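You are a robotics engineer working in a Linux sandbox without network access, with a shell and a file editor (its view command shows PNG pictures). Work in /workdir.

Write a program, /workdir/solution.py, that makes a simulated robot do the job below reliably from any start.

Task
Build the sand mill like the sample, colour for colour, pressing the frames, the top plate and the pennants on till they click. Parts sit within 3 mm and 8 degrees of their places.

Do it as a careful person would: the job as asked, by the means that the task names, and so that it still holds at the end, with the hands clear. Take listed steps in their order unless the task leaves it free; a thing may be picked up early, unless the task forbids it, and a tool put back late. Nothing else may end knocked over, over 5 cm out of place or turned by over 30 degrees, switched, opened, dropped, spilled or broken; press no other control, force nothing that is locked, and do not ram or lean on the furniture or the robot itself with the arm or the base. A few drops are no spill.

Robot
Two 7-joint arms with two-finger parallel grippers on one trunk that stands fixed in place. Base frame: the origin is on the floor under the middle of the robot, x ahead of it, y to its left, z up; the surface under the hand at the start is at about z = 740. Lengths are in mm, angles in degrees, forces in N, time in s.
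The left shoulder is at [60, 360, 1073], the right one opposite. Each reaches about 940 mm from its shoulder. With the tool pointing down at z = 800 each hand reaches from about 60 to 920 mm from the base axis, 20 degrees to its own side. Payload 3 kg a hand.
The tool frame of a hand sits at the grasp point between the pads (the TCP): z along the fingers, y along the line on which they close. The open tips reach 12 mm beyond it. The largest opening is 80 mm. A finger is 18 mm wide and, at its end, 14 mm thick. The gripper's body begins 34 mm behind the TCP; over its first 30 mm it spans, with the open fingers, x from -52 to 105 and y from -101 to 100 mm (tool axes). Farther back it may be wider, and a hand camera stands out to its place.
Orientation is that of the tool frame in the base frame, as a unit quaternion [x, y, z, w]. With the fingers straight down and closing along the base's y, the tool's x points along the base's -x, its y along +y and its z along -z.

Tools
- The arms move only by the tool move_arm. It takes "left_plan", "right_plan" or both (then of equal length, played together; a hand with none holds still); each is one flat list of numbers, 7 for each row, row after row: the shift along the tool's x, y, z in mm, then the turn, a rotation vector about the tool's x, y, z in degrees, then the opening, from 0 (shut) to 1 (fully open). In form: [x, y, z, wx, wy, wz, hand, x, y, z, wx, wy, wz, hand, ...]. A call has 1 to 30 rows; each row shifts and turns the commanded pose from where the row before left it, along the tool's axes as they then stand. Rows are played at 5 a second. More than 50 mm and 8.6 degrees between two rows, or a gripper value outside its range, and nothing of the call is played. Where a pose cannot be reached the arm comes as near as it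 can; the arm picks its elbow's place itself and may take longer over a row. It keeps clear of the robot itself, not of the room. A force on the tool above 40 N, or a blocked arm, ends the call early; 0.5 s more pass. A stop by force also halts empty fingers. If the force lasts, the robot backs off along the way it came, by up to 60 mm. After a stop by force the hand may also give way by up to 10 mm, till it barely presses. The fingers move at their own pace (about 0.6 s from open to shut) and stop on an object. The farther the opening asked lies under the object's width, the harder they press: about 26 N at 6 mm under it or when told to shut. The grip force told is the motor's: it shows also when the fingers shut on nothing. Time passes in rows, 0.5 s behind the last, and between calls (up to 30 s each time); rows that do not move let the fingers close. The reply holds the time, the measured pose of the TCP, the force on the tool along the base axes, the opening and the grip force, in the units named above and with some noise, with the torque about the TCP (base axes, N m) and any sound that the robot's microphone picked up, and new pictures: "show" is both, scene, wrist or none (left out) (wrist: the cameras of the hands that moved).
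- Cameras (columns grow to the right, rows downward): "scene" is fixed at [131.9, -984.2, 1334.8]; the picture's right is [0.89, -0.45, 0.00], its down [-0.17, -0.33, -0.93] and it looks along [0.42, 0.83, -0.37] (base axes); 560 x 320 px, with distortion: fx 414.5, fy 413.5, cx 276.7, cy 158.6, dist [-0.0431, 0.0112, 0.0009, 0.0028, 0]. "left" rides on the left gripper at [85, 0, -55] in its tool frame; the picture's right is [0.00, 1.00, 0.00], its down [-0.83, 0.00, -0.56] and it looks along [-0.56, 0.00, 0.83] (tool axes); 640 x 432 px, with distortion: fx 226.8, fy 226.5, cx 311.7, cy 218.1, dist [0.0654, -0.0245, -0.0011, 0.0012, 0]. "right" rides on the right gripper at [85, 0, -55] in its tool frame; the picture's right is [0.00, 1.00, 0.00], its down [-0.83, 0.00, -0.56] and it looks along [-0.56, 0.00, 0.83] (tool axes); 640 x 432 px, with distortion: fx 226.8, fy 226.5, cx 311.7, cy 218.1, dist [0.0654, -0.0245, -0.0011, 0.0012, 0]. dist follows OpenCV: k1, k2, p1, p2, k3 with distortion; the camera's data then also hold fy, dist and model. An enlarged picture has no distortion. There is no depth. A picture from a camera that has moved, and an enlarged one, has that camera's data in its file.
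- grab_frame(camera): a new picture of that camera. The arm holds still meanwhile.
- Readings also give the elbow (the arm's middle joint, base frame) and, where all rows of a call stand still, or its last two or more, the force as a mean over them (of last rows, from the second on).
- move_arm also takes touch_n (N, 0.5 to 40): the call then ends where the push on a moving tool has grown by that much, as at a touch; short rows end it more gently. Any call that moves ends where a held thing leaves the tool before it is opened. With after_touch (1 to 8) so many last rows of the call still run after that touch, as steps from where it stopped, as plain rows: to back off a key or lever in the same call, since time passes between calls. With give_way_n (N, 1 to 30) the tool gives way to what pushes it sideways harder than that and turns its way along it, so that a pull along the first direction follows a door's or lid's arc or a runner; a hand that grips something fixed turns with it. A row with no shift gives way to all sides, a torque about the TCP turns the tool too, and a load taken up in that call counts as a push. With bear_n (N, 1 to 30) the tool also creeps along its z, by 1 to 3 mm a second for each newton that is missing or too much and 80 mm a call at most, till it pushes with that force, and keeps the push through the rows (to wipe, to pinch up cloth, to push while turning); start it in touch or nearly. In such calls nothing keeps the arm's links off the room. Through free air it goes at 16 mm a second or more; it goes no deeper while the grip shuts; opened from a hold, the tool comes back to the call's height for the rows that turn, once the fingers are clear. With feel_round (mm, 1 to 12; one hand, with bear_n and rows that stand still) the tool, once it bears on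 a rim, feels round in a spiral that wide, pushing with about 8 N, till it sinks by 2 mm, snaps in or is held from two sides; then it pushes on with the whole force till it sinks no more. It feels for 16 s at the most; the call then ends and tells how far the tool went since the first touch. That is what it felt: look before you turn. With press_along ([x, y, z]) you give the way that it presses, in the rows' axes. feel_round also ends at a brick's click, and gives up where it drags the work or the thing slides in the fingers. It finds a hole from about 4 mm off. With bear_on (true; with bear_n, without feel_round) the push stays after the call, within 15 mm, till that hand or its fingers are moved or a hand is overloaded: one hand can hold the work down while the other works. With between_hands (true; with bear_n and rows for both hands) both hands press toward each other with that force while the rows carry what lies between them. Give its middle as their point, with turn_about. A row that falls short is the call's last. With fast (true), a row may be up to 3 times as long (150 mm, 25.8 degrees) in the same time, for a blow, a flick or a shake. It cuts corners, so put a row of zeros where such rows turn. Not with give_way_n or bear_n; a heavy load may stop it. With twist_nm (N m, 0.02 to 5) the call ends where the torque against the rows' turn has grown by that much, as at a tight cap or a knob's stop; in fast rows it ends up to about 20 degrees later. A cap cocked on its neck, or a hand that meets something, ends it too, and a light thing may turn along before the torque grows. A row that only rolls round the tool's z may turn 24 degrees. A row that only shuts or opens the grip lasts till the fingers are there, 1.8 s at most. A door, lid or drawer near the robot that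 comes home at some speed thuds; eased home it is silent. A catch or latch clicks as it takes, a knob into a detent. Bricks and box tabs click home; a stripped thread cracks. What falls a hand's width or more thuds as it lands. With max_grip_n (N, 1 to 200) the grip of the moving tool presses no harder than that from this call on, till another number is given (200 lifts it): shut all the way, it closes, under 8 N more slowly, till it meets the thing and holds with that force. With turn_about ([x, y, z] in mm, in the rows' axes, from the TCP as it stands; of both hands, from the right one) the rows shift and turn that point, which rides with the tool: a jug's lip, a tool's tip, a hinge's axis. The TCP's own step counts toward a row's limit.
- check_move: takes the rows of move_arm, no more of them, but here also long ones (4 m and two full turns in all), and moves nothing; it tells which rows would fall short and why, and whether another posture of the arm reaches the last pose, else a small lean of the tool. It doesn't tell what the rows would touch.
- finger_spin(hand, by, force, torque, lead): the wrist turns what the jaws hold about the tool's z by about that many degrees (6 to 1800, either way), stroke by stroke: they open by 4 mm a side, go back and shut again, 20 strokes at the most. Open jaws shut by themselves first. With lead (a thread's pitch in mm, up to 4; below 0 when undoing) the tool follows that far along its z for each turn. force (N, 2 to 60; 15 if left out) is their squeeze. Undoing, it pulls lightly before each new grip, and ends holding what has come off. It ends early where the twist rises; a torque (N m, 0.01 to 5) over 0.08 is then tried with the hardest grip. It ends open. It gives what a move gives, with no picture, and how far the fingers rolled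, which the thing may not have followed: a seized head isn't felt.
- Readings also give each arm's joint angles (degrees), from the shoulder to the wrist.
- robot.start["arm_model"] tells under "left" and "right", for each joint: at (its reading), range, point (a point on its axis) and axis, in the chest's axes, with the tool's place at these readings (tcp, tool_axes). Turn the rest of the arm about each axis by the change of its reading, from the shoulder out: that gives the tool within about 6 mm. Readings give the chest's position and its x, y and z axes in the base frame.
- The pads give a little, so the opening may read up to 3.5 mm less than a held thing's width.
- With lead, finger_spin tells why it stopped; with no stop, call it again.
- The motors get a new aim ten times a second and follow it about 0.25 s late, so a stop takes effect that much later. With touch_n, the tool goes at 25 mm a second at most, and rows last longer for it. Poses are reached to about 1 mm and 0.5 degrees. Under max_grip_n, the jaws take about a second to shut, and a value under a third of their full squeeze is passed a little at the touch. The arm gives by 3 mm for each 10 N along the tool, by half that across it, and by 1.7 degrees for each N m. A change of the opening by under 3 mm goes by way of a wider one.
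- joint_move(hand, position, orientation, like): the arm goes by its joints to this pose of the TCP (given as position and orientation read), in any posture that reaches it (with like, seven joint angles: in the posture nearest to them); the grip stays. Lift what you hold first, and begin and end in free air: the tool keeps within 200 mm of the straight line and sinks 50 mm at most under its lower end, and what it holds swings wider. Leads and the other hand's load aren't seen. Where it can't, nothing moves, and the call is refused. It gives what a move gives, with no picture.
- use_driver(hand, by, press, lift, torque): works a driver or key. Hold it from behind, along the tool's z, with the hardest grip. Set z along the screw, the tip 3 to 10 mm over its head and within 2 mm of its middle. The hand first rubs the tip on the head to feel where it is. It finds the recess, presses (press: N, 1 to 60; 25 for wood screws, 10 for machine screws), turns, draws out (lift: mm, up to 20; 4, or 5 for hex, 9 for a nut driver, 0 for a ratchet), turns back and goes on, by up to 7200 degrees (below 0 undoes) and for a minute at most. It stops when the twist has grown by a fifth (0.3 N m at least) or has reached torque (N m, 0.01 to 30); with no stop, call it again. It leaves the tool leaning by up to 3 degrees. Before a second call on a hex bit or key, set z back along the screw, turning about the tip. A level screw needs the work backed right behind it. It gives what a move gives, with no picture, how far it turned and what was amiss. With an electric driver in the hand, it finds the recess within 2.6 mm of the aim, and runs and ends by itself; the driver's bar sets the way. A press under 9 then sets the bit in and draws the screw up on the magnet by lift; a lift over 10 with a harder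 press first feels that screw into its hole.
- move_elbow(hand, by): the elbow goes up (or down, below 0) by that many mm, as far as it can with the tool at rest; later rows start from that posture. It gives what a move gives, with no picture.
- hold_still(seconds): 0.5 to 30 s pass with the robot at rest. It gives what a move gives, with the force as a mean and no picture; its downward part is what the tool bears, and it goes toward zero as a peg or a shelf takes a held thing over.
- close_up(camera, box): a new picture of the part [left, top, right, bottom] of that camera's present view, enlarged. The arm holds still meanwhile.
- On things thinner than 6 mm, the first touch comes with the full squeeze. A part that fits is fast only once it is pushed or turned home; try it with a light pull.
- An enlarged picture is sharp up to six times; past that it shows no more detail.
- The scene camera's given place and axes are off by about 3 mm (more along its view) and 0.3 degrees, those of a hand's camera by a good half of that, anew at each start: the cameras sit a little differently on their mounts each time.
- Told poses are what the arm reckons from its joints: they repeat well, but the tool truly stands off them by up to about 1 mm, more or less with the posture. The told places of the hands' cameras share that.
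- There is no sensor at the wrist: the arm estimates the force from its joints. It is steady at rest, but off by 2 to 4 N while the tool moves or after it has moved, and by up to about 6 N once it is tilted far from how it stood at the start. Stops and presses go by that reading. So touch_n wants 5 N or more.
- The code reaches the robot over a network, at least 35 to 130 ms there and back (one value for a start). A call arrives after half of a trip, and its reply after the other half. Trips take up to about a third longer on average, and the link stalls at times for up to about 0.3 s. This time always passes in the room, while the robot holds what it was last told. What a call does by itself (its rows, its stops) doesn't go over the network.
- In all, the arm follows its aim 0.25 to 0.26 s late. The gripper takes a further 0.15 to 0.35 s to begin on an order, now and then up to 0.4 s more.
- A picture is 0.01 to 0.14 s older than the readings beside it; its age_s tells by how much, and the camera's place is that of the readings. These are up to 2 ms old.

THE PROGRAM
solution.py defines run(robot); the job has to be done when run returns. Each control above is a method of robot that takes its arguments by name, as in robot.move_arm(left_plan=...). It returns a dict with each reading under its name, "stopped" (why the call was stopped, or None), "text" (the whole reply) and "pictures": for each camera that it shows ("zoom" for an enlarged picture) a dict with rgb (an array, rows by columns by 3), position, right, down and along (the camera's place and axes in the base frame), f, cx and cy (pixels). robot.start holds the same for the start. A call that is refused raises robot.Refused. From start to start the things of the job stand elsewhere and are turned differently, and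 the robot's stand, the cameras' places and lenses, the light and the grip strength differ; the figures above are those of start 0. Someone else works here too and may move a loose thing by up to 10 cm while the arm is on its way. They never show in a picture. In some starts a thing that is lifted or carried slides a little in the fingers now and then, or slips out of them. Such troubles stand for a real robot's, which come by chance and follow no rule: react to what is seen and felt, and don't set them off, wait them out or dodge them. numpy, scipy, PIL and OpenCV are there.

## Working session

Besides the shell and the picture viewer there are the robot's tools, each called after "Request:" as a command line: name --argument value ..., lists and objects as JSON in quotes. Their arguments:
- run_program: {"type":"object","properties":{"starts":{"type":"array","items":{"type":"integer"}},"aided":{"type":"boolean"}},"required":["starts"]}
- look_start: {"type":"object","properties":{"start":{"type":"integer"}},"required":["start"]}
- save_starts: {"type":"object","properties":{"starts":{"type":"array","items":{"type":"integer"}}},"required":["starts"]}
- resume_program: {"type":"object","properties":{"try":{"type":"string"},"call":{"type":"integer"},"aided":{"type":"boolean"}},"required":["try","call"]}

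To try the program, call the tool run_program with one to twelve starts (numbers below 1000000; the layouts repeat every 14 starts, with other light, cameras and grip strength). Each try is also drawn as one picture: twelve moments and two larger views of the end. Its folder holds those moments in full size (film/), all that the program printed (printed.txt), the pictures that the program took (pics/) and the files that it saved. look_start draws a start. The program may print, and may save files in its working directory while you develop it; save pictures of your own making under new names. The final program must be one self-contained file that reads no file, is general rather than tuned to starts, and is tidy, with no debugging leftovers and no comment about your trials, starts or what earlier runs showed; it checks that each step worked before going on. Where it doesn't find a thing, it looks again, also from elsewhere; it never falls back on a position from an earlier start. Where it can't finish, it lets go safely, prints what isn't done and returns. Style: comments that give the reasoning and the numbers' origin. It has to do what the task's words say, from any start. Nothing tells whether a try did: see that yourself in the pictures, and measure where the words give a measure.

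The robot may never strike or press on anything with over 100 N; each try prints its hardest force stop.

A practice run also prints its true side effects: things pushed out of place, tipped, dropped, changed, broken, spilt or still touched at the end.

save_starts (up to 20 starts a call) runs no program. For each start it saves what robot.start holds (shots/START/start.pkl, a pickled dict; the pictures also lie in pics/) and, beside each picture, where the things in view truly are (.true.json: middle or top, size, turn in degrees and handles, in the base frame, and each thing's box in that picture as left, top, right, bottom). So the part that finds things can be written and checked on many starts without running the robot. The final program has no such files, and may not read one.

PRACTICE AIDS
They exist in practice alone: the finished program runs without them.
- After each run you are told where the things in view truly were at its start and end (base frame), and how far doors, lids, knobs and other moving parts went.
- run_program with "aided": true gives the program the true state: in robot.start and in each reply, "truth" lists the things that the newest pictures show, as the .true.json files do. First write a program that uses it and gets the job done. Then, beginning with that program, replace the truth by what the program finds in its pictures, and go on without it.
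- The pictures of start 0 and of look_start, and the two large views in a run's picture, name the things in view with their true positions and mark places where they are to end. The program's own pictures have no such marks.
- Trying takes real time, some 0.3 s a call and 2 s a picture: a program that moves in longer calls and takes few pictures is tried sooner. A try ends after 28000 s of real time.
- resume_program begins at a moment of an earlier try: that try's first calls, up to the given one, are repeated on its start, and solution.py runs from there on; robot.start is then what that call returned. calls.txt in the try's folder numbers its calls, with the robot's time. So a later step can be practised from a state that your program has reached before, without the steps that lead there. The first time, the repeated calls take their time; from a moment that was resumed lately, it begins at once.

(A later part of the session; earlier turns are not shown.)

```bash
cd /workdir && cat src/f_plan.py
```

```text
# ----------------------------------------------------------------------------------------------
# Room for the hand, grasps and ways
# ----------------------------------------------------------------------------------------------

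# What a held part must keep out of: the palm, the box behind it and the camera; then a finger, with
# y counted from its pad.
PALM_BOXES = [((-20, 20), (-101, 101), (-100, -34)), ((-52, -20), (-16, 16), (-83, -43)),
              ((20, 110), (-19, 19), (-100, -47))]
FINGER_BOXES = [((-9, 9), (0, 14), (-4, 12)), ((-9, 9), (3, 20), (-13, -4)),
                ((-10, 10), (8, 26), (-24, -13)), ((-10.5, 10.5), (0, 26), (-34, -24))]
FINGER_LANE = ((-9, 9), (2, 14), (-34, 12))          # what a fingertip sweeps on its way in
FINGER_POINTS = surface_points(triangles_of([block(*box) for box in FINGER_BOXES]), 4)
BODY_CORE = np.array([(0, y, z) for y in (-60, 0, 60) for z in (-45, -90)] + [(0, 0, -160)])   # in it at any slide
PAD_MIDDLE, TIP = 3.5, 12                            # beyond the TCP
MARGINS = ((2, 0.5), (4, 2), (8, 5), (14, 12))       # sideways and upward, from tight to travelling
SLIDES = (0, 10, -10, 19, -19, 27, -27, 34, -34)
EAVES_X = SAMPLE_AT[0] + TOWER_X - 54                # the sample's top plate juts out 19 mm, to here
TIGHT_PLAY, ROOMY_PLAY = 3.5, 7                      # between each open finger and the part


def disc(radius):
    return cv2.getStructuringElement(cv2.MORPH_ELLIPSE, (2 * radius + 1,) * 2)


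def finger_points(*gaps):
    one = np.vstack([FINGER_POINTS + (0, min(gap, WIDEST) / 2, 0) for gap in gaps])
    return np.vstack([one, one * (1, -1, 1)])


def touched(points, gap, margin, finger_boxes=FINGER_BOXES):
    """Whether the hand comes within the margin of any of these points in its tool frame."""
    outside = np.c_[points[:, 0], np.abs(points[:, 1]) - gap / 2, points[:, 2]]
    return any(((p > low - margin) & (p < high + margin)).all(axis=1).any()
               for p, boxes in ((points, PALM_BOXES), (outside, finger_boxes))
               for low, high in np.transpose(boxes, (0, 2, 1)))


def tilt_cost(ups):
    """The cost of leaning the hand; `ups` holds the upward direction in the tool's axes."""
    tilt = np.degrees(np.arccos(np.clip(-ups[..., 2], -1, 1)))
    roll = np.degrees(np.arcsin(np.clip(np.abs(ups[..., 1]), 0, 1)))
    return np.where((tilt < 72) & (roll < 36), (tilt / 25) ** 2 + (roll / 20) ** 2, np.inf)


def room_for(kind, held):
    """A held part's points in the tool frame, then where they get to if it slides and swings."""
    points = apply(held, kind.shape.points[::len(kind.shape.points) // 150])
    return np.array([points] + [apply(about(PAD_MIDDLE * Z, turn(Y, a)), points) + 10 * Z
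                                for a in (-50, -25, 0, 25, 50)])


def under_eaves(points, ceiling):
    """Which points are by the sample's left side, where its top plate juts out, and over any loose part."""
    x, y, z = np.moveaxis(points, -1, 0)
    return (np.abs(x - EAVES_X) < 13) & (np.abs(y - SAMPLE_AT[1]) < 34) & (z > 65) & (z < ceiling)


def two_levels(needed):
    """Splits a way so that, with each piece at its greatest needed height, it runs lowest."""
    needed = maximum_filter1d(needed, 5)
    before, after = np.maximum.accumulate(needed), np.maximum.accumulate(needed[::-1])[::-1]
    share = np.linspace(0, 1, len(needed))
    k = np.argmin(share * before + (1 - share) * after)
    return k, before[k], after[k]


class Relief:
    """Height maps of the table and all on it.  A hand above them is also free to go straight up."""

    LOW, HIGH = np.array([-420, -280]), np.array([440, 200])

    def __init__(self, things, snug=()):
        """The things in `snug` get 2 mm less margin: the fingers have to work close by them."""
        grid = np.stack(np.meshgrid(*map(np.arange, self.LOW, self.HIGH), indexing='ij'), axis=-1)
        floor = np.where((grid > TABLE[0]).all(axis=-1), floor_z(grid), -400).astype(np.float32)
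        tops, snug_tops = np.full((2, *floor.shape), -400, np.float32)
        tops[(grid[..., 0] > NEXT_BOARD_X + 60) & (floor == 0)] = 45      # the other toy's parts
        tops[grid[..., 1] >= WALL_Y] = 5000
        for heights, group in ((tops, things), (snug_tops, snug)):
            for shape, T in group:
                points = apply(T, shape.points)
                np.maximum.at(heights, self.cell(points), points[:, 2])
        self.tops = np.maximum(tops, snug_tops)
        self.maps = [np.max([cv2.dilate(floor, disc(aside)) + 0.3 * up, cv2.dilate(tops, disc(aside)) + up,
                             cv2.erode(cv2.dilate(snug_tops, disc(aside + 1)), disc(3)) + up], axis=0)
                     for aside, up in MARGINS]
        # The wrist's links are 44 to 55 mm in radius.  Their map has cells of 4 mm.
        self.wrist_map = cv2.dilate(self.maps[3][2::4, 2::4], disc(10)) + 50

    def cell(self, points):
        return tuple(np.clip(points[..., k] + (0.5 - self.LOW[k]), 0, self.HIGH[k] - self.LOW[k] - 1)
                     .astype(np.intp) for k in (0, 1))

    def depth(self, tools, points, level, ceiling=None):
        """For each pose, how far these points of the tool dip into the map of that margin.

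        With a ceiling, the room under the sample's eaves counts as free up to that height.
        """
        depths = [np.zeros(0)]
        for k in range(0, len(tools), 200):
            some = tools[k:k + 200].astype(np.float32)
            placed = points.astype(np.float32) @ some[:, :3, :3].transpose(0, 2, 1) + some[:, None, :3, 3]
            dips = self.maps[level][self.cell(placed)] - placed[..., 2]
            if ceiling:
                dips[under_eaves(placed, ceiling)] = -1
            depths.append(dips.max(axis=1))
        return np.concatenate(depths)

    def wrist_depth(self, links):
        return (self.wrist_map[tuple(k // 4 for k in self.cell(links))] - links[..., 2]).max(axis=1)

    def play(self, tool, width):
        """How far each finger may open beyond a part of that width."""
        roomy = self.depth(tool[None], finger_points(width + 2 * ROOMY_PLAY + 4), 0)[0] < 0
        return ROOMY_PLAY if roomy else TIGHT_PLAY

    def costs(self, arm, tools, width, slide=0, ceiling=None):
        """How unwelcome each pose is for taking or leaving a part; infinite where it will not do."""
        cost = tilt_cost(tools[:, 2])
        left = np.flatnonzero(np.isfinite(cost))
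        strain, links = arm.posture(tools[left])
        cost[left] += np.where(self.wrist_depth(links) < 0, strain, np.inf)
        fingers = finger_points(*np.linspace(width + 1, width + 2 * (TIGHT_PLAY + slide), 2 + slide // 12))
        for points, level, penalty in ((arm.body[::12], 0, np.inf), (fingers, 0, np.inf), (arm.body, 0, np.inf),
                                       (fingers, 1, 2), (arm.body, 1, 25), (arm.body, 2, 3)):
            left = np.flatnonzero(np.isfinite(cost))
            cost[left[self.depth(tools[left], points, level, ceiling) > 0]] += penalty
        return cost

    def above(self, tool, load):
        """The pose straight over this one in which the load hangs well clear of what is under it."""
        return raised(tool, np.clip(self.depth(tool[None], np.vstack(load), 3)[0], 40, 80))

    def in_the_open(self, arm, tool, points):
        """The pose, stepped out sideways if it is under the sample's eaves; None if there is no room for that."""
        placed = apply(tool, points)
        x = placed[under_eaves(placed, PLATE_Z) & (self.maps[0][self.cell(placed)] > PLATE_Z), 0]
        if not len(x):
            return tool
        tool = shift(EAVES_X - 6 - x.max(), 0, 0) @ tool
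        free = self.depth(tool[None], points, 0)[0] < 0 and self.wrist_depth(arm.posture(tool[None])[1])[0] < 0
        return tool if free else None

    def route(self, arm, A, B, gap, load=()):
        """Poses that lead from A up, across and down to B, as low as is safe; None if none do."""
        hand, goal = [arm.body, finger_points(gap, arm.gap)[::2]], B
        A, B = (self.in_the_open(arm, T, np.vstack([*hand, *load[:1]])) for T in (A, B))
        if A is None or B is None:
            return None
        at_start, at_end = pose(B[:3, :3], A[:3, 3]), pose(A[:3, :3], B[:3, 3])
        lowest = min(A[2, 3], B[2, 3])
        # Where the wall or a tower leaves no room to turn on the way, turn at the front of the board.
        hubs = [[pose(T[:3, :3], (x, y, lowest)) for T in (A, B)]
                for x in ((A[0, 3] + B[0, 3]) / 2, -170, 110) for y in (-20, -90)]
        options = []
        for vias in [[], [at_start], [at_end]] + hubs:
            if options and len(vias) == 2:
                break
            stops = [A, *vias, B]
            keys = [A] + [T for P, Q in zip(stops, stops[1:]) for T in arm.way(P, Q)]
            legs = [[A]] + [between(P, Q, 12, 6) for P, Q in zip(keys, keys[1:])]
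            dense, corners = np.array(sum(legs, [])), np.cumsum([len(leg) for leg in legs]) - 1
            depth = self.depth(dense, np.vstack([*hand, *load]), 3)
            # At its ends and by the wall, a way has to do with the working margin.
            cramped = (depth > 1000) | ~np.isin(np.arange(len(dense)), np.arange(3, len(dense) - 3))
            depth[cramped] = self.depth(dense[cramped], np.vstack([*hand, *load[:1]]), 0) + 14
            needed = dense[:, 2, 3] + np.maximum(depth, self.wrist_depth(arm.posture(dense)[1]))
            needed = np.maximum(needed, arm.lowest_at(dense[:, :3, 3]))
            needed[[0, -1]] = A[2, 3], B[2, 3]
            split, before, after = two_levels(np.maximum(needed, lowest))
            levels = ([(k, before) for k in (*corners[corners < split], split)]
                      + [(k, after) for k in (split, *corners[corners > split])])
            keys = np.array([raised(dense[k], z - dense[k, 2, 3]) for k, z in levels] + [B])
            if needed.max() < 1000 and np.isfinite(arm.posture(keys[1:-1])[0]).all():
                options.append((norm(np.diff(keys[:, :3, 3], axis=0)).sum() + 2 * before + after
                                + 80 * len(vias), [A, *keys, goal]))
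        return min(options, key=first)[1] if options else None


def symmetries(kind):
    spins = [pose()] if kind.axis is None else [turn(kind.axis, a) for a in range(0, 360, 15)]
    return np.array([L @ S for L in kind.likes for S in spins])


def squared(kind, T):
    """A round part's pose with its spin chosen so that its y axis is level."""
    if kind.axis is None:
        return T
    axis = T[:3, :3] @ kind.axis
    y = unit(np.cross(Z, axis)) if abs(axis[2]) < 0.999 else unit(np.cross(axis, X))
    columns = (axis, y, np.cross(axis, y)) if kind is WHEEL else (np.cross(y, axis), y, axis)
    return pose(np.transpose(columns), T[:3, 3])


class Grasps:
    """Poses of the tool in a part's axes, each with the width it closes on and a dislike."""

    def __init__(self, entries):
        self.tools, self.widths, self.dislikes = map(np.array, zip(*entries))

    def only(self, indices):
        return Grasps(zip(self.tools[indices], self.widths[indices], self.dislikes[indices]))

    def tilt_costs(self, kind, poses):
        """A quick lower bound on each grasp's cost with the part in any of these poses."""
        ups = np.array([squared(kind, T)[2] for T in poses]).round(2)
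        ups = np.unique((np.unique(ups, axis=0)[:, None, None] @ symmetries(kind)).reshape(-1, 4), axis=0)
        ups = np.einsum('pi,gij->pgj', ups, self.tools)
        clear = (ups[..., :3] @ np.hstack(BODY[:3]).reshape(-1, 3).T).min(axis=-1) + ups[..., 3] > TABLE_Z
        return (tilt_cost(ups) + 20 * ~clear).min(axis=0)

    def costs(self, relief, arm, kind, poses):
        """Tool poses and their costs, indexed by part pose, symmetry and grasp."""
        tools = np.array([squared(kind, T) for T in poses])[:, None] @ symmetries(kind)
        tools = tools[:, :, None] @ self.tools
        cost = np.empty(tools.shape[:3])
        for width in np.unique(self.widths):
            some = tools[:, :, self.widths == width]
            cost[:, :, self.widths == width] = relief.costs(
                arm, some.reshape(-1, 4, 4), width).reshape(some.shape[:3])
        return tools, cost

    def picks(self, relief, arm, kind, T):
        """Tool poses that take a part from this pose, their costs and slides, by symmetry and grasp.

        Where the long palm has no room over the part, the hand stands to one side by the slide, at
        worst also a little askew, and the closing fingers push the part to their middle.
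        """
        centred, cost = (a[0] for a in self.costs(relief, arm, kind, [T]))
        tools, slides = centred.copy(), np.zeros(cost.shape)
        points = apply(T, kind.shape.points[::len(kind.shape.points) // 200])
        floor, sunk = points[:, 2].min(), max(0, relief.depth(pose()[None], points, 0)[0])
        hopeful = (np.abs(centred[..., 2, 1]) < 0.15) & np.isfinite(tilt_cost(centred[..., 2, :]))
        hopeful[hopeful] = relief.depth(centred[hopeful], BODY_CORE, 0, PLATE_Z) < 0
        for roll, yaw, pitch in itertools.product((0, 10), (0, 7, -7), (0, 5)):
            if (cost + self.dislikes).min() < (30 if roll or yaw or pitch else 10):
                break
            for slide, width in itertools.product(SLIDES, np.unique(self.widths)):
                i, k = np.nonzero(hopeful & (self.widths == width) & (width + 2 * (abs(slide) + TIGHT_PLAY) <= WIDEST))
                aside = (about(T[:3, 3], turn(Z, yaw)) @ centred[i, k] @ turn(Y, pitch)
                         @ turn(X, roll * np.sign(slide)) @ shift(0, slide, 0))
                other = (relief.costs(arm, aside, width, abs(slide), PLATE_Z - 50)
                         + 6 + (abs(slide) + abs(yaw) + roll) / 5)
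                for n in np.flatnonzero(other < cost[i, k]):
                    at = i[n], k[n]
                    x, y, z = apply(inv(centred[at]), points).T
                    in_lane = (np.abs(x) < 12) & (z < 14) & (y * np.sign(slide) > width / 2 + 3)
                    blocked = relief.depth(shift(*slide * aside[n, :2, 1], 0)[None], points, 0)[0] > sunk + 1
                    # A push that is higher up than half the part's footing may tip it.
                    steep = (aside[n, 2, 3] - floor - 10) / (np.ptp(y[points[:, 2] < floor + 3]) / 2 + 1)
                    other[n] += np.clip(steep - 1, 0, 2) * abs(slide) / 2
                    if (other[n] < cost[at] and not in_lane.any() and not blocked
                            and relief.in_the_open(arm, raised(aside[n], 35), arm.body) is not None):
                        tools[at], cost[at], slides[at] = aside[n], other[n], slide
        return tools, cost, slides


def from_above(position, closing):
    return pose(np.c_[np.cross(closing, -Z), closing, -Z], position)


def presses_of(kind):
    """All ways to bear on the kind with the fingertips; a leaning hand does it near their lower edges."""
    return Grasps((from_above(middle, flip * closing) @ turn(Y, pitch) @ shift(7 * np.sign(pitch), 0, -TIP),
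                   gap, abs(pitch) / 5)
                  for middle, closing, gap in kind.presses for flip in SIDES for pitch in range(-20, 21, 10))


@functools.lru_cache(maxsize=None)
def grasps_of(kind):
    """All ways to come at the kind's pinches in which nothing but the pads touches the part."""
    entries = []
    # A low part can only be had with the ends or the corners of the pads.
    holds = [((0, 0, 0), 0)] + [((x, 0, -3.5), 3 + abs(x) / 4) for x in (0, -4.5, 4.5)
                                if kind not in (FRAME, WHEEL)]
    for (middle, closing, width, dislike), flip in itertools.product(kind.pinches, SIDES):
        if flip < 0 and kind.axis is Z and not middle[1]:
            continue
        for pitch, (offset, worse) in itertools.product(range(-180, 180, 10),
                                                        holds[:1] if dislike == MAKESHIFT else holds):
            G = from_above(middle, flip * closing) @ turn(Y, pitch) @ shift(offset - PAD_MIDDLE * Z)
            if not touched(apply(inv(G), kind.shape.points), width + 5, 0 if dislike == MAKESHIFT else 1.5,
                           [*FINGER_BOXES, FINGER_LANE]):
                entries.append((G, width, dislike + worse))
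    return Grasps(entries)
```

```bash
cd /workdir && cat src/g_bench.py
```

```text
# ----------------------------------------------------------------------------------------------
# Knowing where everything is
# ----------------------------------------------------------------------------------------------

BOARD_LEVEL = 740 - TABLE_Z                          # in the base frame: the board lies on the table
# Places to look from: position of the TCP, yaw and lean.  The first three show the whole board,
# the others look round and over the mill.
LOOKOUTS = [((-190, -108, 285), 90, 8), ((0, -115, 285), 90, 10), ((190, -108, 285), 90, 8),
            ((-170, 20, 230), 40, 10), ((60, -90, 300), 100, 15), ((-60, -150, 200), 90, 0),
            ((230, -130, 200), 90, 0), ((-230, -130, 200), 90, 0)]
BEFORE_MILL = ((-5, -130, 290), 90, 30)


class Part:
    def __init__(self, kind, colours, base=None, seat=(0, 0, 0)):
        self.kind, self.colours = kind, tuple(colours.split())
        self.base, self.seat = base, shift(seat)     # the part that it goes on, and where on it
        self.pose = None                             # None while it is unknown or in a hand
        self.last_seen = np.zeros(3)
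        self.done = False                            # whether it is in its seat,
        self.pressed = False                         # and has clicked there if it is of a kind that does
        self.shifts = 0                              # how often it has been set aside
        self.troubles = collections.Counter()

    def __str__(self):
        return f'{self.colours[-1]} {self.kind.name}'

    @property
    def finished(self):
        return self.done and (self.pressed or not self.kind.clicks)

    @property
    def given_up(self):
        return max(self.troubles.values(), default=0) >= 4 or sum(self.troubles.values()) + self.shifts >= 16

    @property
    def thing(self):
        return self.kind.shape, self.pose

    @property
    def looks(self):
        return self.kind.shape, self.colours, self.pose

    @property
    def design(self):
        """Its place on a foot that stands at the origin."""
        return self.base.design @ self.seat if self.base else pose()

    @property
    def place(self):
        return (self.base.pose if self.base.done else self.base.place) @ self.seat


def mill_parts():
    """The foot, then the parts in an order in which each can still be lowered into its place."""
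    foot = base = Part(FOOT, 'teal')
    parts = [foot, Part(PAN, 'white', foot, (TOWER_X, 0, 4.4)), Part(PAIL, 'purple', foot, (RING_X, 0, 4.4))]
    seat = (TOWER_X, 0, FOOT_TOP)
    for frame_colour, wheel_colour in (('blue', 'yellow'), ('red', 'pink'), ('green', 'orange')):
        base, seat = Part(FRAME, frame_colour, base, seat), (0, 0, FRAME_HEIGHT)
        parts += [base, Part(WHEEL, wheel_colour, base, (0, 0, 29))]
    plate = Part(PLATE, 'white', base, seat)
    hopper = Part(HOPPER, 'yellow', plate, (0, 0, 1))
    return (parts + [plate, hopper, Part(SIEVE, 'green', hopper, (0, 0, 33.2))]
            + [Part(PENNANT, 'white red', plate, (44 * a, 0, 10)) for a in (1, -1)])


class Bench:
    """The two arms and what is known of the things before them.  One arm works at a time."""

    def __init__(self, robot):
        self.arms = [Arm(robot, side, shift(0, 0, BOARD_LEVEL)) for side in ('left', 'right')]
        self.arm = None
        self.foot, *self.parts = mill_parts()
        self.sample = [(p.kind.shape, shift(SAMPLE_AT) @ p.design) for p in (self.foot, *self.parts)]
        self.load = None                             # the part in the hand, and its pose in the tool frame
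        self.held = None

    def things(self, *but):
        return FIXTURES + self.sample + [p.thing for p in (self.foot, *self.parts)
                                         if p.pose is not None and p not in but]

    def loose(self):
        return [p for p in self.parts if not p.done and p.pose is not None]

    def top(self):
        """The highest part so far on the tower's axis."""
        return [p for p in (self.foot, *self.parts) if p.done and p.kind not in (PAN, PAIL, WHEEL, PENNANT)][-1]

    def travel(self, goal):
        """Takes the empty hand to the goal, or a loaded one to a safe height over it."""
        relief, load = Relief(self.things()), ()
        if self.load:
            load = room_for(self.load.kind, self.held)
            goal = relief.above(goal, load)
        route = relief.route(self.arm, self.arm.tool, goal, self.arm.opening, load)
        if route is None:
            raise Trouble('no free way')
        self.arm.go(*route, step=30 if self.load else 45)
        self.arm.raise_elbow()

    def use(self, arm):
        if self.arm not in (None, arm):
            self.travel(self.arm.rest)
        self.arm = arm

    def find_foot(self):
        """Sets the work frame on the bare foot; the sample's foot is too built over to pass for it."""
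        for arm in self.arms:
            arm.calibrate()
        for yaw in (None, 0, 35, -35):
            finds = [(0, None)]
            for arm in self.arms:
                if yaw is not None:
                    arm.go(hand_pose(arm.rest[:3, 3], yaw, 15))
                wide = arm.look(apply(arm.tool @ CAMERA, [(-200, -200, 100), (200, 200, 100)]))
                for spot in spots(wide, 'teal', [])[:3]:
                    view = arm.look_at(FOOT.shape, shift(spot - FOOT.shape.centre), 45)
                    finds.append(recognise(view, FOOT, self.foot.colours, spot, [], [(0,)], 60))
            score, found = max(finds, key=first)
            if score > LIKELY:
                self.centre_on(found)
                self.foot.done = True
                for arm in self.arms:
                    arm.go(arm.rest)
                    arm.balance()
                return
        raise Trouble('the foot of the mill was not found')

    def centre_on(self, foot):
        for arm in self.arms:
            arm.work = arm.work @ shift(*foot[:2, 3], 0) @ turn(Z, heading(foot[:3, 0]))
            arm.aim = arm.tool
        self.foot.pose = pose()

    def go_to_lookout(self, lookout):
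        position, yaw, lean = lookout
        for back in (0, 30, 60, 90):
            T = hand_pose(position - back * Y, yaw, lean + back / 10)
            cost, arm = min(((arm.posture(T[None])[0][0] + (arm is not self.arm), arm)
                             for arm in self.arms), key=first)
            if cost < 3.5:
                break
        self.use(arm)
        arm.opening = WIDEST
        self.travel(T)

    def strip(self, x):
        """A picture of the table's whole depth, round this x."""
        return self.arm.look([(x + 130 * a, y, z) for a in SIDES for y, z in ((-180, -12), (180, 60))])

    def survey(self):
        """Measures the foot once more from nearer by, reads the sample and finds the loose parts."""
        self.go_to_lookout(LOOKOUTS[1])
        view = self.arm.look_at(FOOT.shape, pose(), 15)
        score, found = recognise(view, FOOT, self.foot.colours, FOOT.shape.centre, [], [(0,)], 15)
        if score > LIKELY:
            self.centre_on(found)
        for k in (1, 0, 2) if self.arm is self.arms[0] else (1, 2, 0):
            x = LOOKOUTS[k][0][0]
            self.go_to_lookout(LOOKOUTS[k])
            if k == 2:
                self.read_sample()
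            self.scan(x)

    def read_sample(self):
        """Gives the frames and the wheels their order by the colours seen on the sample."""
        view = self.arm.look(np.add(SAMPLE_AT, [(-80, -40, 0), (80, 40, PLATE_Z), (80, -40, PLATE_Z)]))
        for kind in (FRAME, WHEEL):
            parts = [p for p in self.parts if p.kind is kind]
            looks = [(p.colours, p.pose, p.last_seen) for p in parts]
            shown = np.zeros((3, 3))
            for level, part in enumerate(parts):
                points = apply(shift(SAMPLE_AT) @ part.design, kind.shape.points[::3])
                pixels = view.project(points[view.in_sight(points, self.sample)])
                if len(pixels):
                    shown[level] = [sample(view.tint(look[0]), pixels[None]).mean() for look in looks]
            order = max(itertools.permutations(range(3)), key=lambda o: shown[range(3), o].sum())
            for part, k in zip(parts, order):
                part.colours, part.pose, part.last_seen = looks[k]

    def identify(self, view, parts, near, reach):
        """Which of these parts is near this point?  Toppled poses are tried only if others fail."""
        best = (0, None, None)
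        for groups in (UPRIGHT, TOPPLED):
            if best[0] < SURE:
                for part in {p.kind: p for p in parts[::-1]}.values():
                    found = recognise(view, part.kind, part.colours, near, self.things(part), groups, reach)
                    best = max(best, (*found, part), key=first)
        return best

    def try_spot(self, view, parts, spot):
        """Takes the pose of whichever of these parts a close look shows to be at the spot."""
        score, T, part = self.identify(view, parts, spot, 35)
        if score < 0.2:
            return
        close = self.arm.look_at(part.kind.shape, T, 14)
        score, T, part = self.identify(close, parts if score < SURE else [part], apply(T, part.kind.shape.centre), 12)
        if score < LIKELY or apply(T, part.kind.shape.centre)[1] < TABLE[0, 1]:
            return
        known = any(p.kind is part.kind and p.pose is not None and close_to(p.kind, p.pose, T, 10, 181)
                    for p in self.parts)
        if not known and ('white' not in part.colours
                          or shows_all_round(close, part.kind.shape, part.colours, T, self.things(part))):
            part.pose, part.last_seen = T, T[:3, 3]

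    def scan(self, x):
        """On a strip of the table, forgets the parts that have gone and looks for all missing ones."""
        view = self.strip(x)
        for part in self.loose():
            if abs(part.pose[0, 3] - x) < 120:
                score = support(view, *part.looks, self.things(part))
                if score is not None and score < LIKELY:
                    self.measure(part)
        for colour in [*PLASTICS, 'white']:
            tried = []
            while len(tried) < 5:
                missing = [p for p in self.parts if p.pose is None and colour in p.colours]
                fresh = [s for s in (spots(view, colour, self.things()) if missing else [])
                         if on_table(s) and abs(s[0] - x) < 150 and all(norm(s - t) > 25 for t in tried)]
                if not fresh:
                    break
                tried.append(fresh[0])
                self.try_spot(view, missing, fresh[0])

    def look_on_mill(self, part):
        top = self.top()
        spot = np.array([TOWER_X, 0, apply(top.pose, top.kind.shape.hull)[:, 2].max() + 10])
        self.go_to_lookout((spot + (0, -50, 80), 90, 10))
        self.try_spot(self.arm.look_at(FRAME.shape, shift(spot - FRAME.shape.centre), 40), [part], spot)

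    def look_from(self, lookout):
        with contextlib.suppress(Trouble):
            self.go_to_lookout(lookout)
            self.scan(lookout[0][0] + 200 * np.cos(np.radians(lookout[1])))

    def look_round(self, part):
        """Looks over the whole board again, first where this part was; others may have moved, too."""
        for lookout in sorted(LOOKOUTS[:3], key=lambda l: abs(l[0][0] - part.last_seen[0])):
            self.look_from(lookout)

    def search(self, part):
        """Looks for a part that the look round the board has not shown: on the mill, then from elsewhere."""
        with contextlib.suppress(Trouble):
            self.look_on_mill(part)
        for lookout in LOOKOUTS[3:] + LOOKOUTS[:3]:
            if part.pose is None:
                self.look_from(lookout)
        if part.pose is None:
            raise Trouble('it was not found')

    def measure(self, part):
        """Takes a loose part's pose afresh from close by; forgets it if the part is not there."""
        kind, others = part.kind, self.things(part)
        view = self.arm.look_at(*part.thing, 10)
        score, T = settle(view, kind, part.colours, fit(view, kind.shape, part.colours, part.pose, others),
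                          others)
        if score < SURE:
            near = apply(part.pose, kind.shape.centre)
            score, T = max((score, T), self.identify(view, [part], near, 15)[:2], key=first)
        part.pose = T if score > LIKELY else None

    def measure_held(self):
        """Takes the pose of the part in the hand, where it may have slid or swung between the pads.

        The distance of a thin pennant is hard to see, so there a pose near the known one is favoured.
        """
        part, tool = self.load, self.arm.tool
        shape, guess = part.kind.shape, tool @ self.held
        view = self.arm.look_at(shape, guess, 6)
        options = [(favour, refine(view, part.kind, part.colours, guess, (), freedom))
                   for favour, freedom in ((0.12 * (part.kind is PENNANT), UNMOVED), (0, (5, 5, 5, 5, 5, 5)))]
        if likeness(view, part.kind, part.colours, options[1][1]) < SURE:
            swings = [(tool @ turn(Y, a) @ turn(Z, b) @ self.held)[:3, :3]
                      for a in range(-48, 49, 6) for b in (-10, 0, 10)]
            guesses = sweep(view, shape, part.colours, apply(guess, shape.centre), swings, 18)
            options += [(-0.05, T) for T in best_fits(view, shape, part.colours, guesses[:8], ())[:1]]
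        self.held = inv(tool) @ max(options, key=lambda o: o[0] + (support(view, shape, part.colours, o[1]) or 0))[1]

    def measure_base(self, base):
        """Takes the pose of the part of the mill that is to be built on."""
        others = self.things(base) + ([(self.load.kind.shape, self.arm.tool @ self.held)] if self.load else [])
        view = self.arm.look_at(*base.thing, 6)
        T = fit(view, base.kind.shape, base.colours, base.pose, others, (5, 5, 0.5, 0.05, 0.05, 3),
                (3, 2.5, 2, 1.2, 0.8, 0.6))
        if (support(view, base.kind.shape, base.colours, T, others) or 0) > LIKELY:
            base.pose = levelled(base.kind, T)
```

```bash
cd /workdir && sed -n 1,290p src/h_job.py
```

```text
# ----------------------------------------------------------------------------------------------
# Building
# ----------------------------------------------------------------------------------------------

Move = collections.namedtuple('Move', 'cost arm pick put held width slide seats')
EASY = 8                             # the cost of a pose with a lean of some 50 degrees and tight margins


def cheapest(costs, count):
    return [k for k in np.argsort(costs)[:count] if np.isfinite(costs[k])]


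def hover_over(tool, relief, width, shape, T):
    """A pose clear of the part in pose T, from which the fingers slide straight on to their places:
    from above, or along their own length where the part overhangs them."""
    closing, points = tool[:3, 1], apply(inv(tool) @ T, shape.points)
    rise = unit(Z - closing * closing[2])
    if any(touched(points - h * rise @ tool[:3, :3], width + 2 * TIGHT_PLAY, 0) for h in range(12, 50, 4)):
        rise = -tool[:3, 2]
    height = np.clip(relief.depth(tool[None], finger_points(0, width), 3)[0], 35, 80)
    return shift(min(height / rise[2], 80) * rise) @ tool


def free_spots(relief, radius, near, shun):
    """A few places on the board, well apart, with the most room for a part of this radius and for fingers."""
    grid = np.mgrid[tuple(slice(low + 15, high - 15, 6) for low, high in BOARD.T)].reshape(2, -1).T
    room = cv2.distanceTransform(np.uint8(relief.tops < 1), cv2.DIST_L2, 5)[relief.cell(grid)]
    inset = np.abs(grid[:, None] - BOARD).min(axis=(1, 2))
    merit = (np.minimum(room - radius, 35) + 2 * np.minimum(np.minimum(room, inset) - radius, 0)
             - 0.03 * norm(grid - near[:2]) - 0.2 * np.maximum(grid[:, 1] + 30, 0))
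    for point in shun:
        merit -= np.maximum(170 - norm(grid - point[:2]), 0)
    chosen = []
    for k in np.argsort(-merit):
        if len(chosen) < 4 and merit[k] > merit.max() - 60 and all(norm(grid[k] - c) > 70 for c in chosen):
            chosen.append(grid[k])
    return chosen


def resting_poses(kind, spots, tilt):
    """The part, tilted by this angle and turned every way, touching the board at each spot."""
    tips = [turn(Y, tilt)]
    if tilt % 180 and kind.axis is None:
        tips = [turn(axis, s * tilt) for axis in (X, Y) for s in SIDES[len(kind.likes) - 1:]]
    yaws = [0] if kind.axis is Z and not tilt % 180 else range(0, 360 if tilt else 360 // len(kind.likes), 30)
    poses = []
    for spot, yaw, tip in itertools.product(spots, yaws, tips):
        T = turn(Z, yaw) @ tip @ shift(-kind.shape.centre)
        poses.append(shift(*spot, -apply(T, kind.shape.hull)[:, 2].min()) @ T)
    return poses


class Builder(Bench):

    # Choosing a move

    def moves_to(self, part, relief, goals, later, seats):
        """Ways to take the part to one of the goals; `later` is the cost still to come after each."""
        moves, grasps = [], grasps_of(part.kind)
        for arm in self.arms:
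            picks, pick_cost, slides = grasps.picks(relief, arm, part.kind, part.pose)
            pick_cost += grasps.dislikes * (1 + seats) + 0.7 * (arm is not self.arm)
            useful = cheapest(pick_cost.min(axis=0) + grasps.tilt_costs(part.kind, goals), 400 if seats else 40)
            if not useful:
                continue
            puts, put_cost = grasps.only(useful).costs(relief, arm, part.kind, goals)
            put_cost += np.reshape(later, (-1, 1, 1))
            puts, put_cost = puts.reshape(-1, len(useful), 4, 4), put_cost.reshape(-1, len(useful))
            for n, k in enumerate(useful):
                for i, j in itertools.product(cheapest(pick_cost[:, k], 5), cheapest(put_cost[:, n], 5)):
                    cost = pick_cost[i, k] + put_cost[j, n] + norm(turn_between(picks[i, k], puts[j, n])) / 300
                    moves.append(Move(cost, arm, picks[i, k], puts[j, n], inv(grasps.tools[k]), grasps.widths[k],
                                      slides[i, k], seats))
        return moves

    def onward_costs(self, kind, relief, poses, goals):
        """For each pose that a part might be in, the cost of the best move from there to a goal."""
        best, grasps = np.full(len(poses), np.inf), grasps_of(kind)
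        grasps = grasps.only(cheapest(grasps.tilt_costs(kind, poses) + grasps.tilt_costs(kind, goals)
                                      + grasps.dislikes, 300 if len(goals) == 1 else 60) or [0])
        for arm in self.arms:
            cost = grasps.costs(relief, arm, kind, goals)[1].min(axis=(0, 1)) + 2 * grasps.dislikes
            useful = cheapest(cost + grasps.tilt_costs(kind, poses), 30)
            if useful:
                picks = grasps.only(useful).costs(relief, arm, kind, poses)[1]
                best = np.minimum(best, (picks + cost[useful]).min(axis=(1, 2)))
        return best

    def pick_cost(self, part, relief):
        grasps = grasps_of(part.kind)
        return min((grasps.picks(relief, arm, part.kind, part.pose)[1] + grasps.dislikes).min()
                   for arm in self.arms)

    def relief_for(self, part, seated=(), gone=()):
        """What stands in the way of handling the part, once other parts are on the mill or gone."""
        things = {p: (p.kind.shape, p.place) for p in seated}
        if part.base.done:
            things[part.base] = part.base.thing
        return Relief(self.things(part, *things, *gone) + [things[p] for p in things if p is not part.base],
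                      [things[p] for p in things if p is part.base])

    def ahead_of(self, part):
        return [p for p in self.parts[:self.parts.index(part)] if not p.done]

    def ways_to_rest(self, part, spots):
        """Sets of poses in which to leave a part at the spots, each pose with the cost still to come.

        Upright is best.  The hand can tip a part by little more than a right angle, so one that lies
        upside down is first laid on its side, or, failing even that, just taken to where there is room.
        """
        kind, relief = part.kind, self.relief_for(part, self.ahead_of(part))
        upright = resting_poses(kind, spots, 0)
        later = np.minimum(self.onward_costs(kind, relief, upright, [part.place]), 30)
        yield upright, later + 5
        askew = resting_poses(kind, spots, 12)
        yield askew, np.full(len(askew), 20)
        better = upright
        for tilt, *others in filter(None, (kind.sides, kind.sides and (180, 168))):
            poses = resting_poses(kind, spots, tilt)
            later = np.minimum.reduce([self.onward_costs(kind, relief, poses, [part.place]),
                                       self.onward_costs(kind, relief, poses, better) + 8, [60] * len(poses)])
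            yield poses + [raised(T, 5) for T in poses], np.r_[later + 6, later + 11]
            for other in others:
                tipping = resting_poses(kind, spots, other)
                yield tipping, np.repeat(later + 11, len(tipping) // len(poses))
            better = poses

    def places_aside(self, part, near, shun=()):
        """Those ways to rest in which the part is wholly on the board and clear of other things."""
        shape, relief = part.kind.shape, Relief(self.things(part))
        for poses, later in self.ways_to_rest(part, free_spots(relief, shape.radius, near, shun)):
            poses = np.array(poses)
            clear = ((relief.depth(poses, shape.points[::5], 2) < 2)
                     & [floor_z(apply(T, shape.hull)).min() == 0 for T in poses])
            if clear.any():
                yield poses[clear], later[clear]

    def move_aside(self, part, rivals=(), shun=()):
        """The best move to a free spot, or one of the rival moves if that is better."""
        relief, moves = Relief(self.things(part)), list(rivals)
        fair = self.pick_cost(part, relief) + 2 * EASY
        for goals, later in self.places_aside(part, part.pose[:3, 3], shun) if fair < np.inf else ():
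            moves += self.moves_to(part, relief, goals, later, False)
            move = self.first_possible(part, [m for m in moves if m.cost < fair])
            if move:
                return move
            moves = [m for m in moves if m.cost >= fair]
        return self.first_possible(part, moves)

    def soon_shut_in(self, part):
        """Loose parts that will never again be in easy reach once this part is on the tower."""
        for other in self.loose():
            ahead = self.ahead_of(other)
            if part in ahead and other.shifts < 2 and norm(other.pose[:2, 3] - (TOWER_X, 0)) < 220:
                later = np.inf
                for count in range(len(ahead), ahead.index(part), -1):
                    if later > EASY and (count == len(ahead) or ahead[count].kind.clicks):
                        later = min(later, self.pick_cost(other, self.relief_for(other, ahead[:count])))
                if later > EASY and self.pick_cost(other, Relief(self.things(*self.loose()))) + 3 < later:
                    yield other

    def in_the_way(self, part, seats):
        """Loose parts whose going would make this one much easier to handle; the most telling first."""
        places = [part.pose, part.place][:1 + seats]
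        near = [p for p in self.loose() if p is not part and min(norm((p.pose - T)[:2, 3]) for T in places) < 200]

        def cost_without(*others):
            relief = self.relief_for(part, gone=others)
            return (min(80, self.pick_cost(part, relief))
                    + (seats and min(80, self.onward_costs(part.kind, relief, [part.place], [part.place])[0])))

        now = cost_without()
        least = cost_without(*near) if now > EASY else now
        if least > now - EASY:
            return []
        for other in sorted(near, key=lambda p: -norm((p.pose - part.pose)[:2, 3])):
            if cost_without(*set(near) - {other}) < least + (now - least) / 4:
                near.remove(other)
        return near

    def clearing_move(self, part, seats):
        for other in self.in_the_way(part, seats):
            move = other.shifts < 2 and self.move_aside(other, shun=[part.pose[:3, 3], other.pose[:3, 3]])
            if move:
                return other, move
        return None

    def next_move(self, part):
        """The move that best serves to get this part on the mill, and the part that is to make it."""
        for other in self.soon_shut_in(part) if part.kind.clicks else ():
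            mover, move = self.clearing_move(other, False) or (other, self.move_aside(other))
            if move:
                return mover, move
        relief = self.relief_for(part)
        moves = self.moves_to(part, relief, [part.place], [0], True)
        mover, move = part, self.first_possible(part, [m for m in moves if m.cost < 10 + 10 * part.shifts])
        if not move:
            mover, move = self.clearing_move(part, True) or (part, None)
        if not move and np.isfinite(self.onward_costs(part.kind, relief, [part.place], [part.place])[0]):
            move = self.move_aside(part, moves)
        if not move:
            raise Trouble('no grasp is within reach')
        return mover, move

    def first_possible(self, part, moves):
        """The cheapest move that has free ways and that the robot says it can make."""
        relief, without, refused = Relief(self.things()), Relief(self.things(part)), []

        def was_refused(arm, T):
            return any(arm is other and norm(T[:3, 3] - P[:3, 3]) < 12 and norm(turn_between(T, P)) < 12
                       for other, P in refused)

        for move in sorted(moves, key=first):
            arm = move.arm
            if len(refused) > 25:
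                break
            if was_refused(arm, move.pick) or was_refused(arm, move.put):
                continue
            self.use(arm)
            span = move.width + 2 * abs(move.slide)
            hover = hover_over(move.pick, relief, span, *part.thing)
            away = hover_over(move.put, relief, move.width, part.kind.shape, move.put @ move.held)
            load = room_for(part.kind, move.held)
            close_by = np.array(between(move.pick, hover, 15, 8) + between(move.put, away, 15, 8))
            if without.depth(close_by, arm.body, 0, PLATE_Z - 6).max() > 0:
                continue
            there = relief.route(arm, arm.tool, hover, span + 2 * ROOMY_PLAY)
            onward = there and without.route(arm, hover, without.above(move.put, load), move.width, load)
            if not onward:
                refused.append((arm, move.put if there else move.pick))
                continue
            short = arm.short_at(there + [move.pick] + onward + [move.put])
            if short is None:
                return move
            refused.append((arm, move.put if short > len(there) else move.pick))
        return None

    # Carrying it out

    def holding(self):
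        return self.load is not None and self.arm.gap > 0.8

    def pick_up(self, part, move):
        arm, kind, planned = self.arm, part.kind, part.pose
        relief, grasp = Relief(self.things(part)), inv(planned) @ move.pick
        span = move.width + 2 * abs(move.slide)
        arm.opening = min(WIDEST, span + 2 * (TIGHT_PLAY if move.width < 6 and kind is not PENNANT else relief.play(move.pick, span)))
        lift = (hover_over(move.pick, Relief(self.things()), span, *part.thing) - move.pick)[:3, 3]
        self.travel(shift(lift) @ move.pick)
        self.measure(part)
        if part.pose is None or not close_to(kind, part.pose, planned, 7, 7):
            raise Trouble('it has moved')
        tool = alike(kind, part.pose, planned) @ grasp
        tips = apply(tool, finger_points(move.width, arm.opening))
        tool = raised(tool, np.clip((floor_z(tips) + 0.8 - tips[:, 2]).max(), 0, 3))
        arm.go(shift(lift) @ tool)
        arm.go(shift(0.1 * lift) @ tool, step=10, touch_n=10)
        arm.go(tool)
        self.load, self.held, part.pose = part, move.held, None
        for gap in (*np.arange(span - 8, move.width, -12), 0):
            arm.open_to(gap)
        if not self.holding() or abs(arm.gap - move.width) > 4:
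            self.let_go(move.width, lift)
            raise Trouble('the fingers missed it')
        arm.go(raised(tool, 10), shift(lift) @ tool, step=12)        # first off any peg that it stands on
        self.measure_held()

    def let_go(self, width, lift=None):
        """Opens the fingers and draws them away; the part is taken to stay where it is."""
        arm, part = self.arm, self.load
        arm.go(arm.tool)                             # eases off any push
        play = Relief(self.things()).play(arm.tool, width)
        part.pose, self.load = arm.tool @ self.held, None
        part.last_seen = part.pose[:3, 3]
        arm.open_to(width + 2 * play)
        arm.go(shift(lift) @ arm.tool if lift is not None
               else hover_over(arm.tool, Relief(self.things()), width, *part.thing), step=15)

    def times_heard(self, sound):
        return sum(arm.heard.count(sound) for arm in self.arms)

    def joints_open(self):
        """How many of the joints that were pressed are open now, by the sounds of their shutting and opening."""
        return sum(p.pressed for p in self.parts) - self.times_heard('snap') + self.times_heard('pop')

    def lower(self, kind, target):
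        """Feels the held part down into its seat, but not so far that it clicks; says whether it is in."""
        arm = self.arm
```

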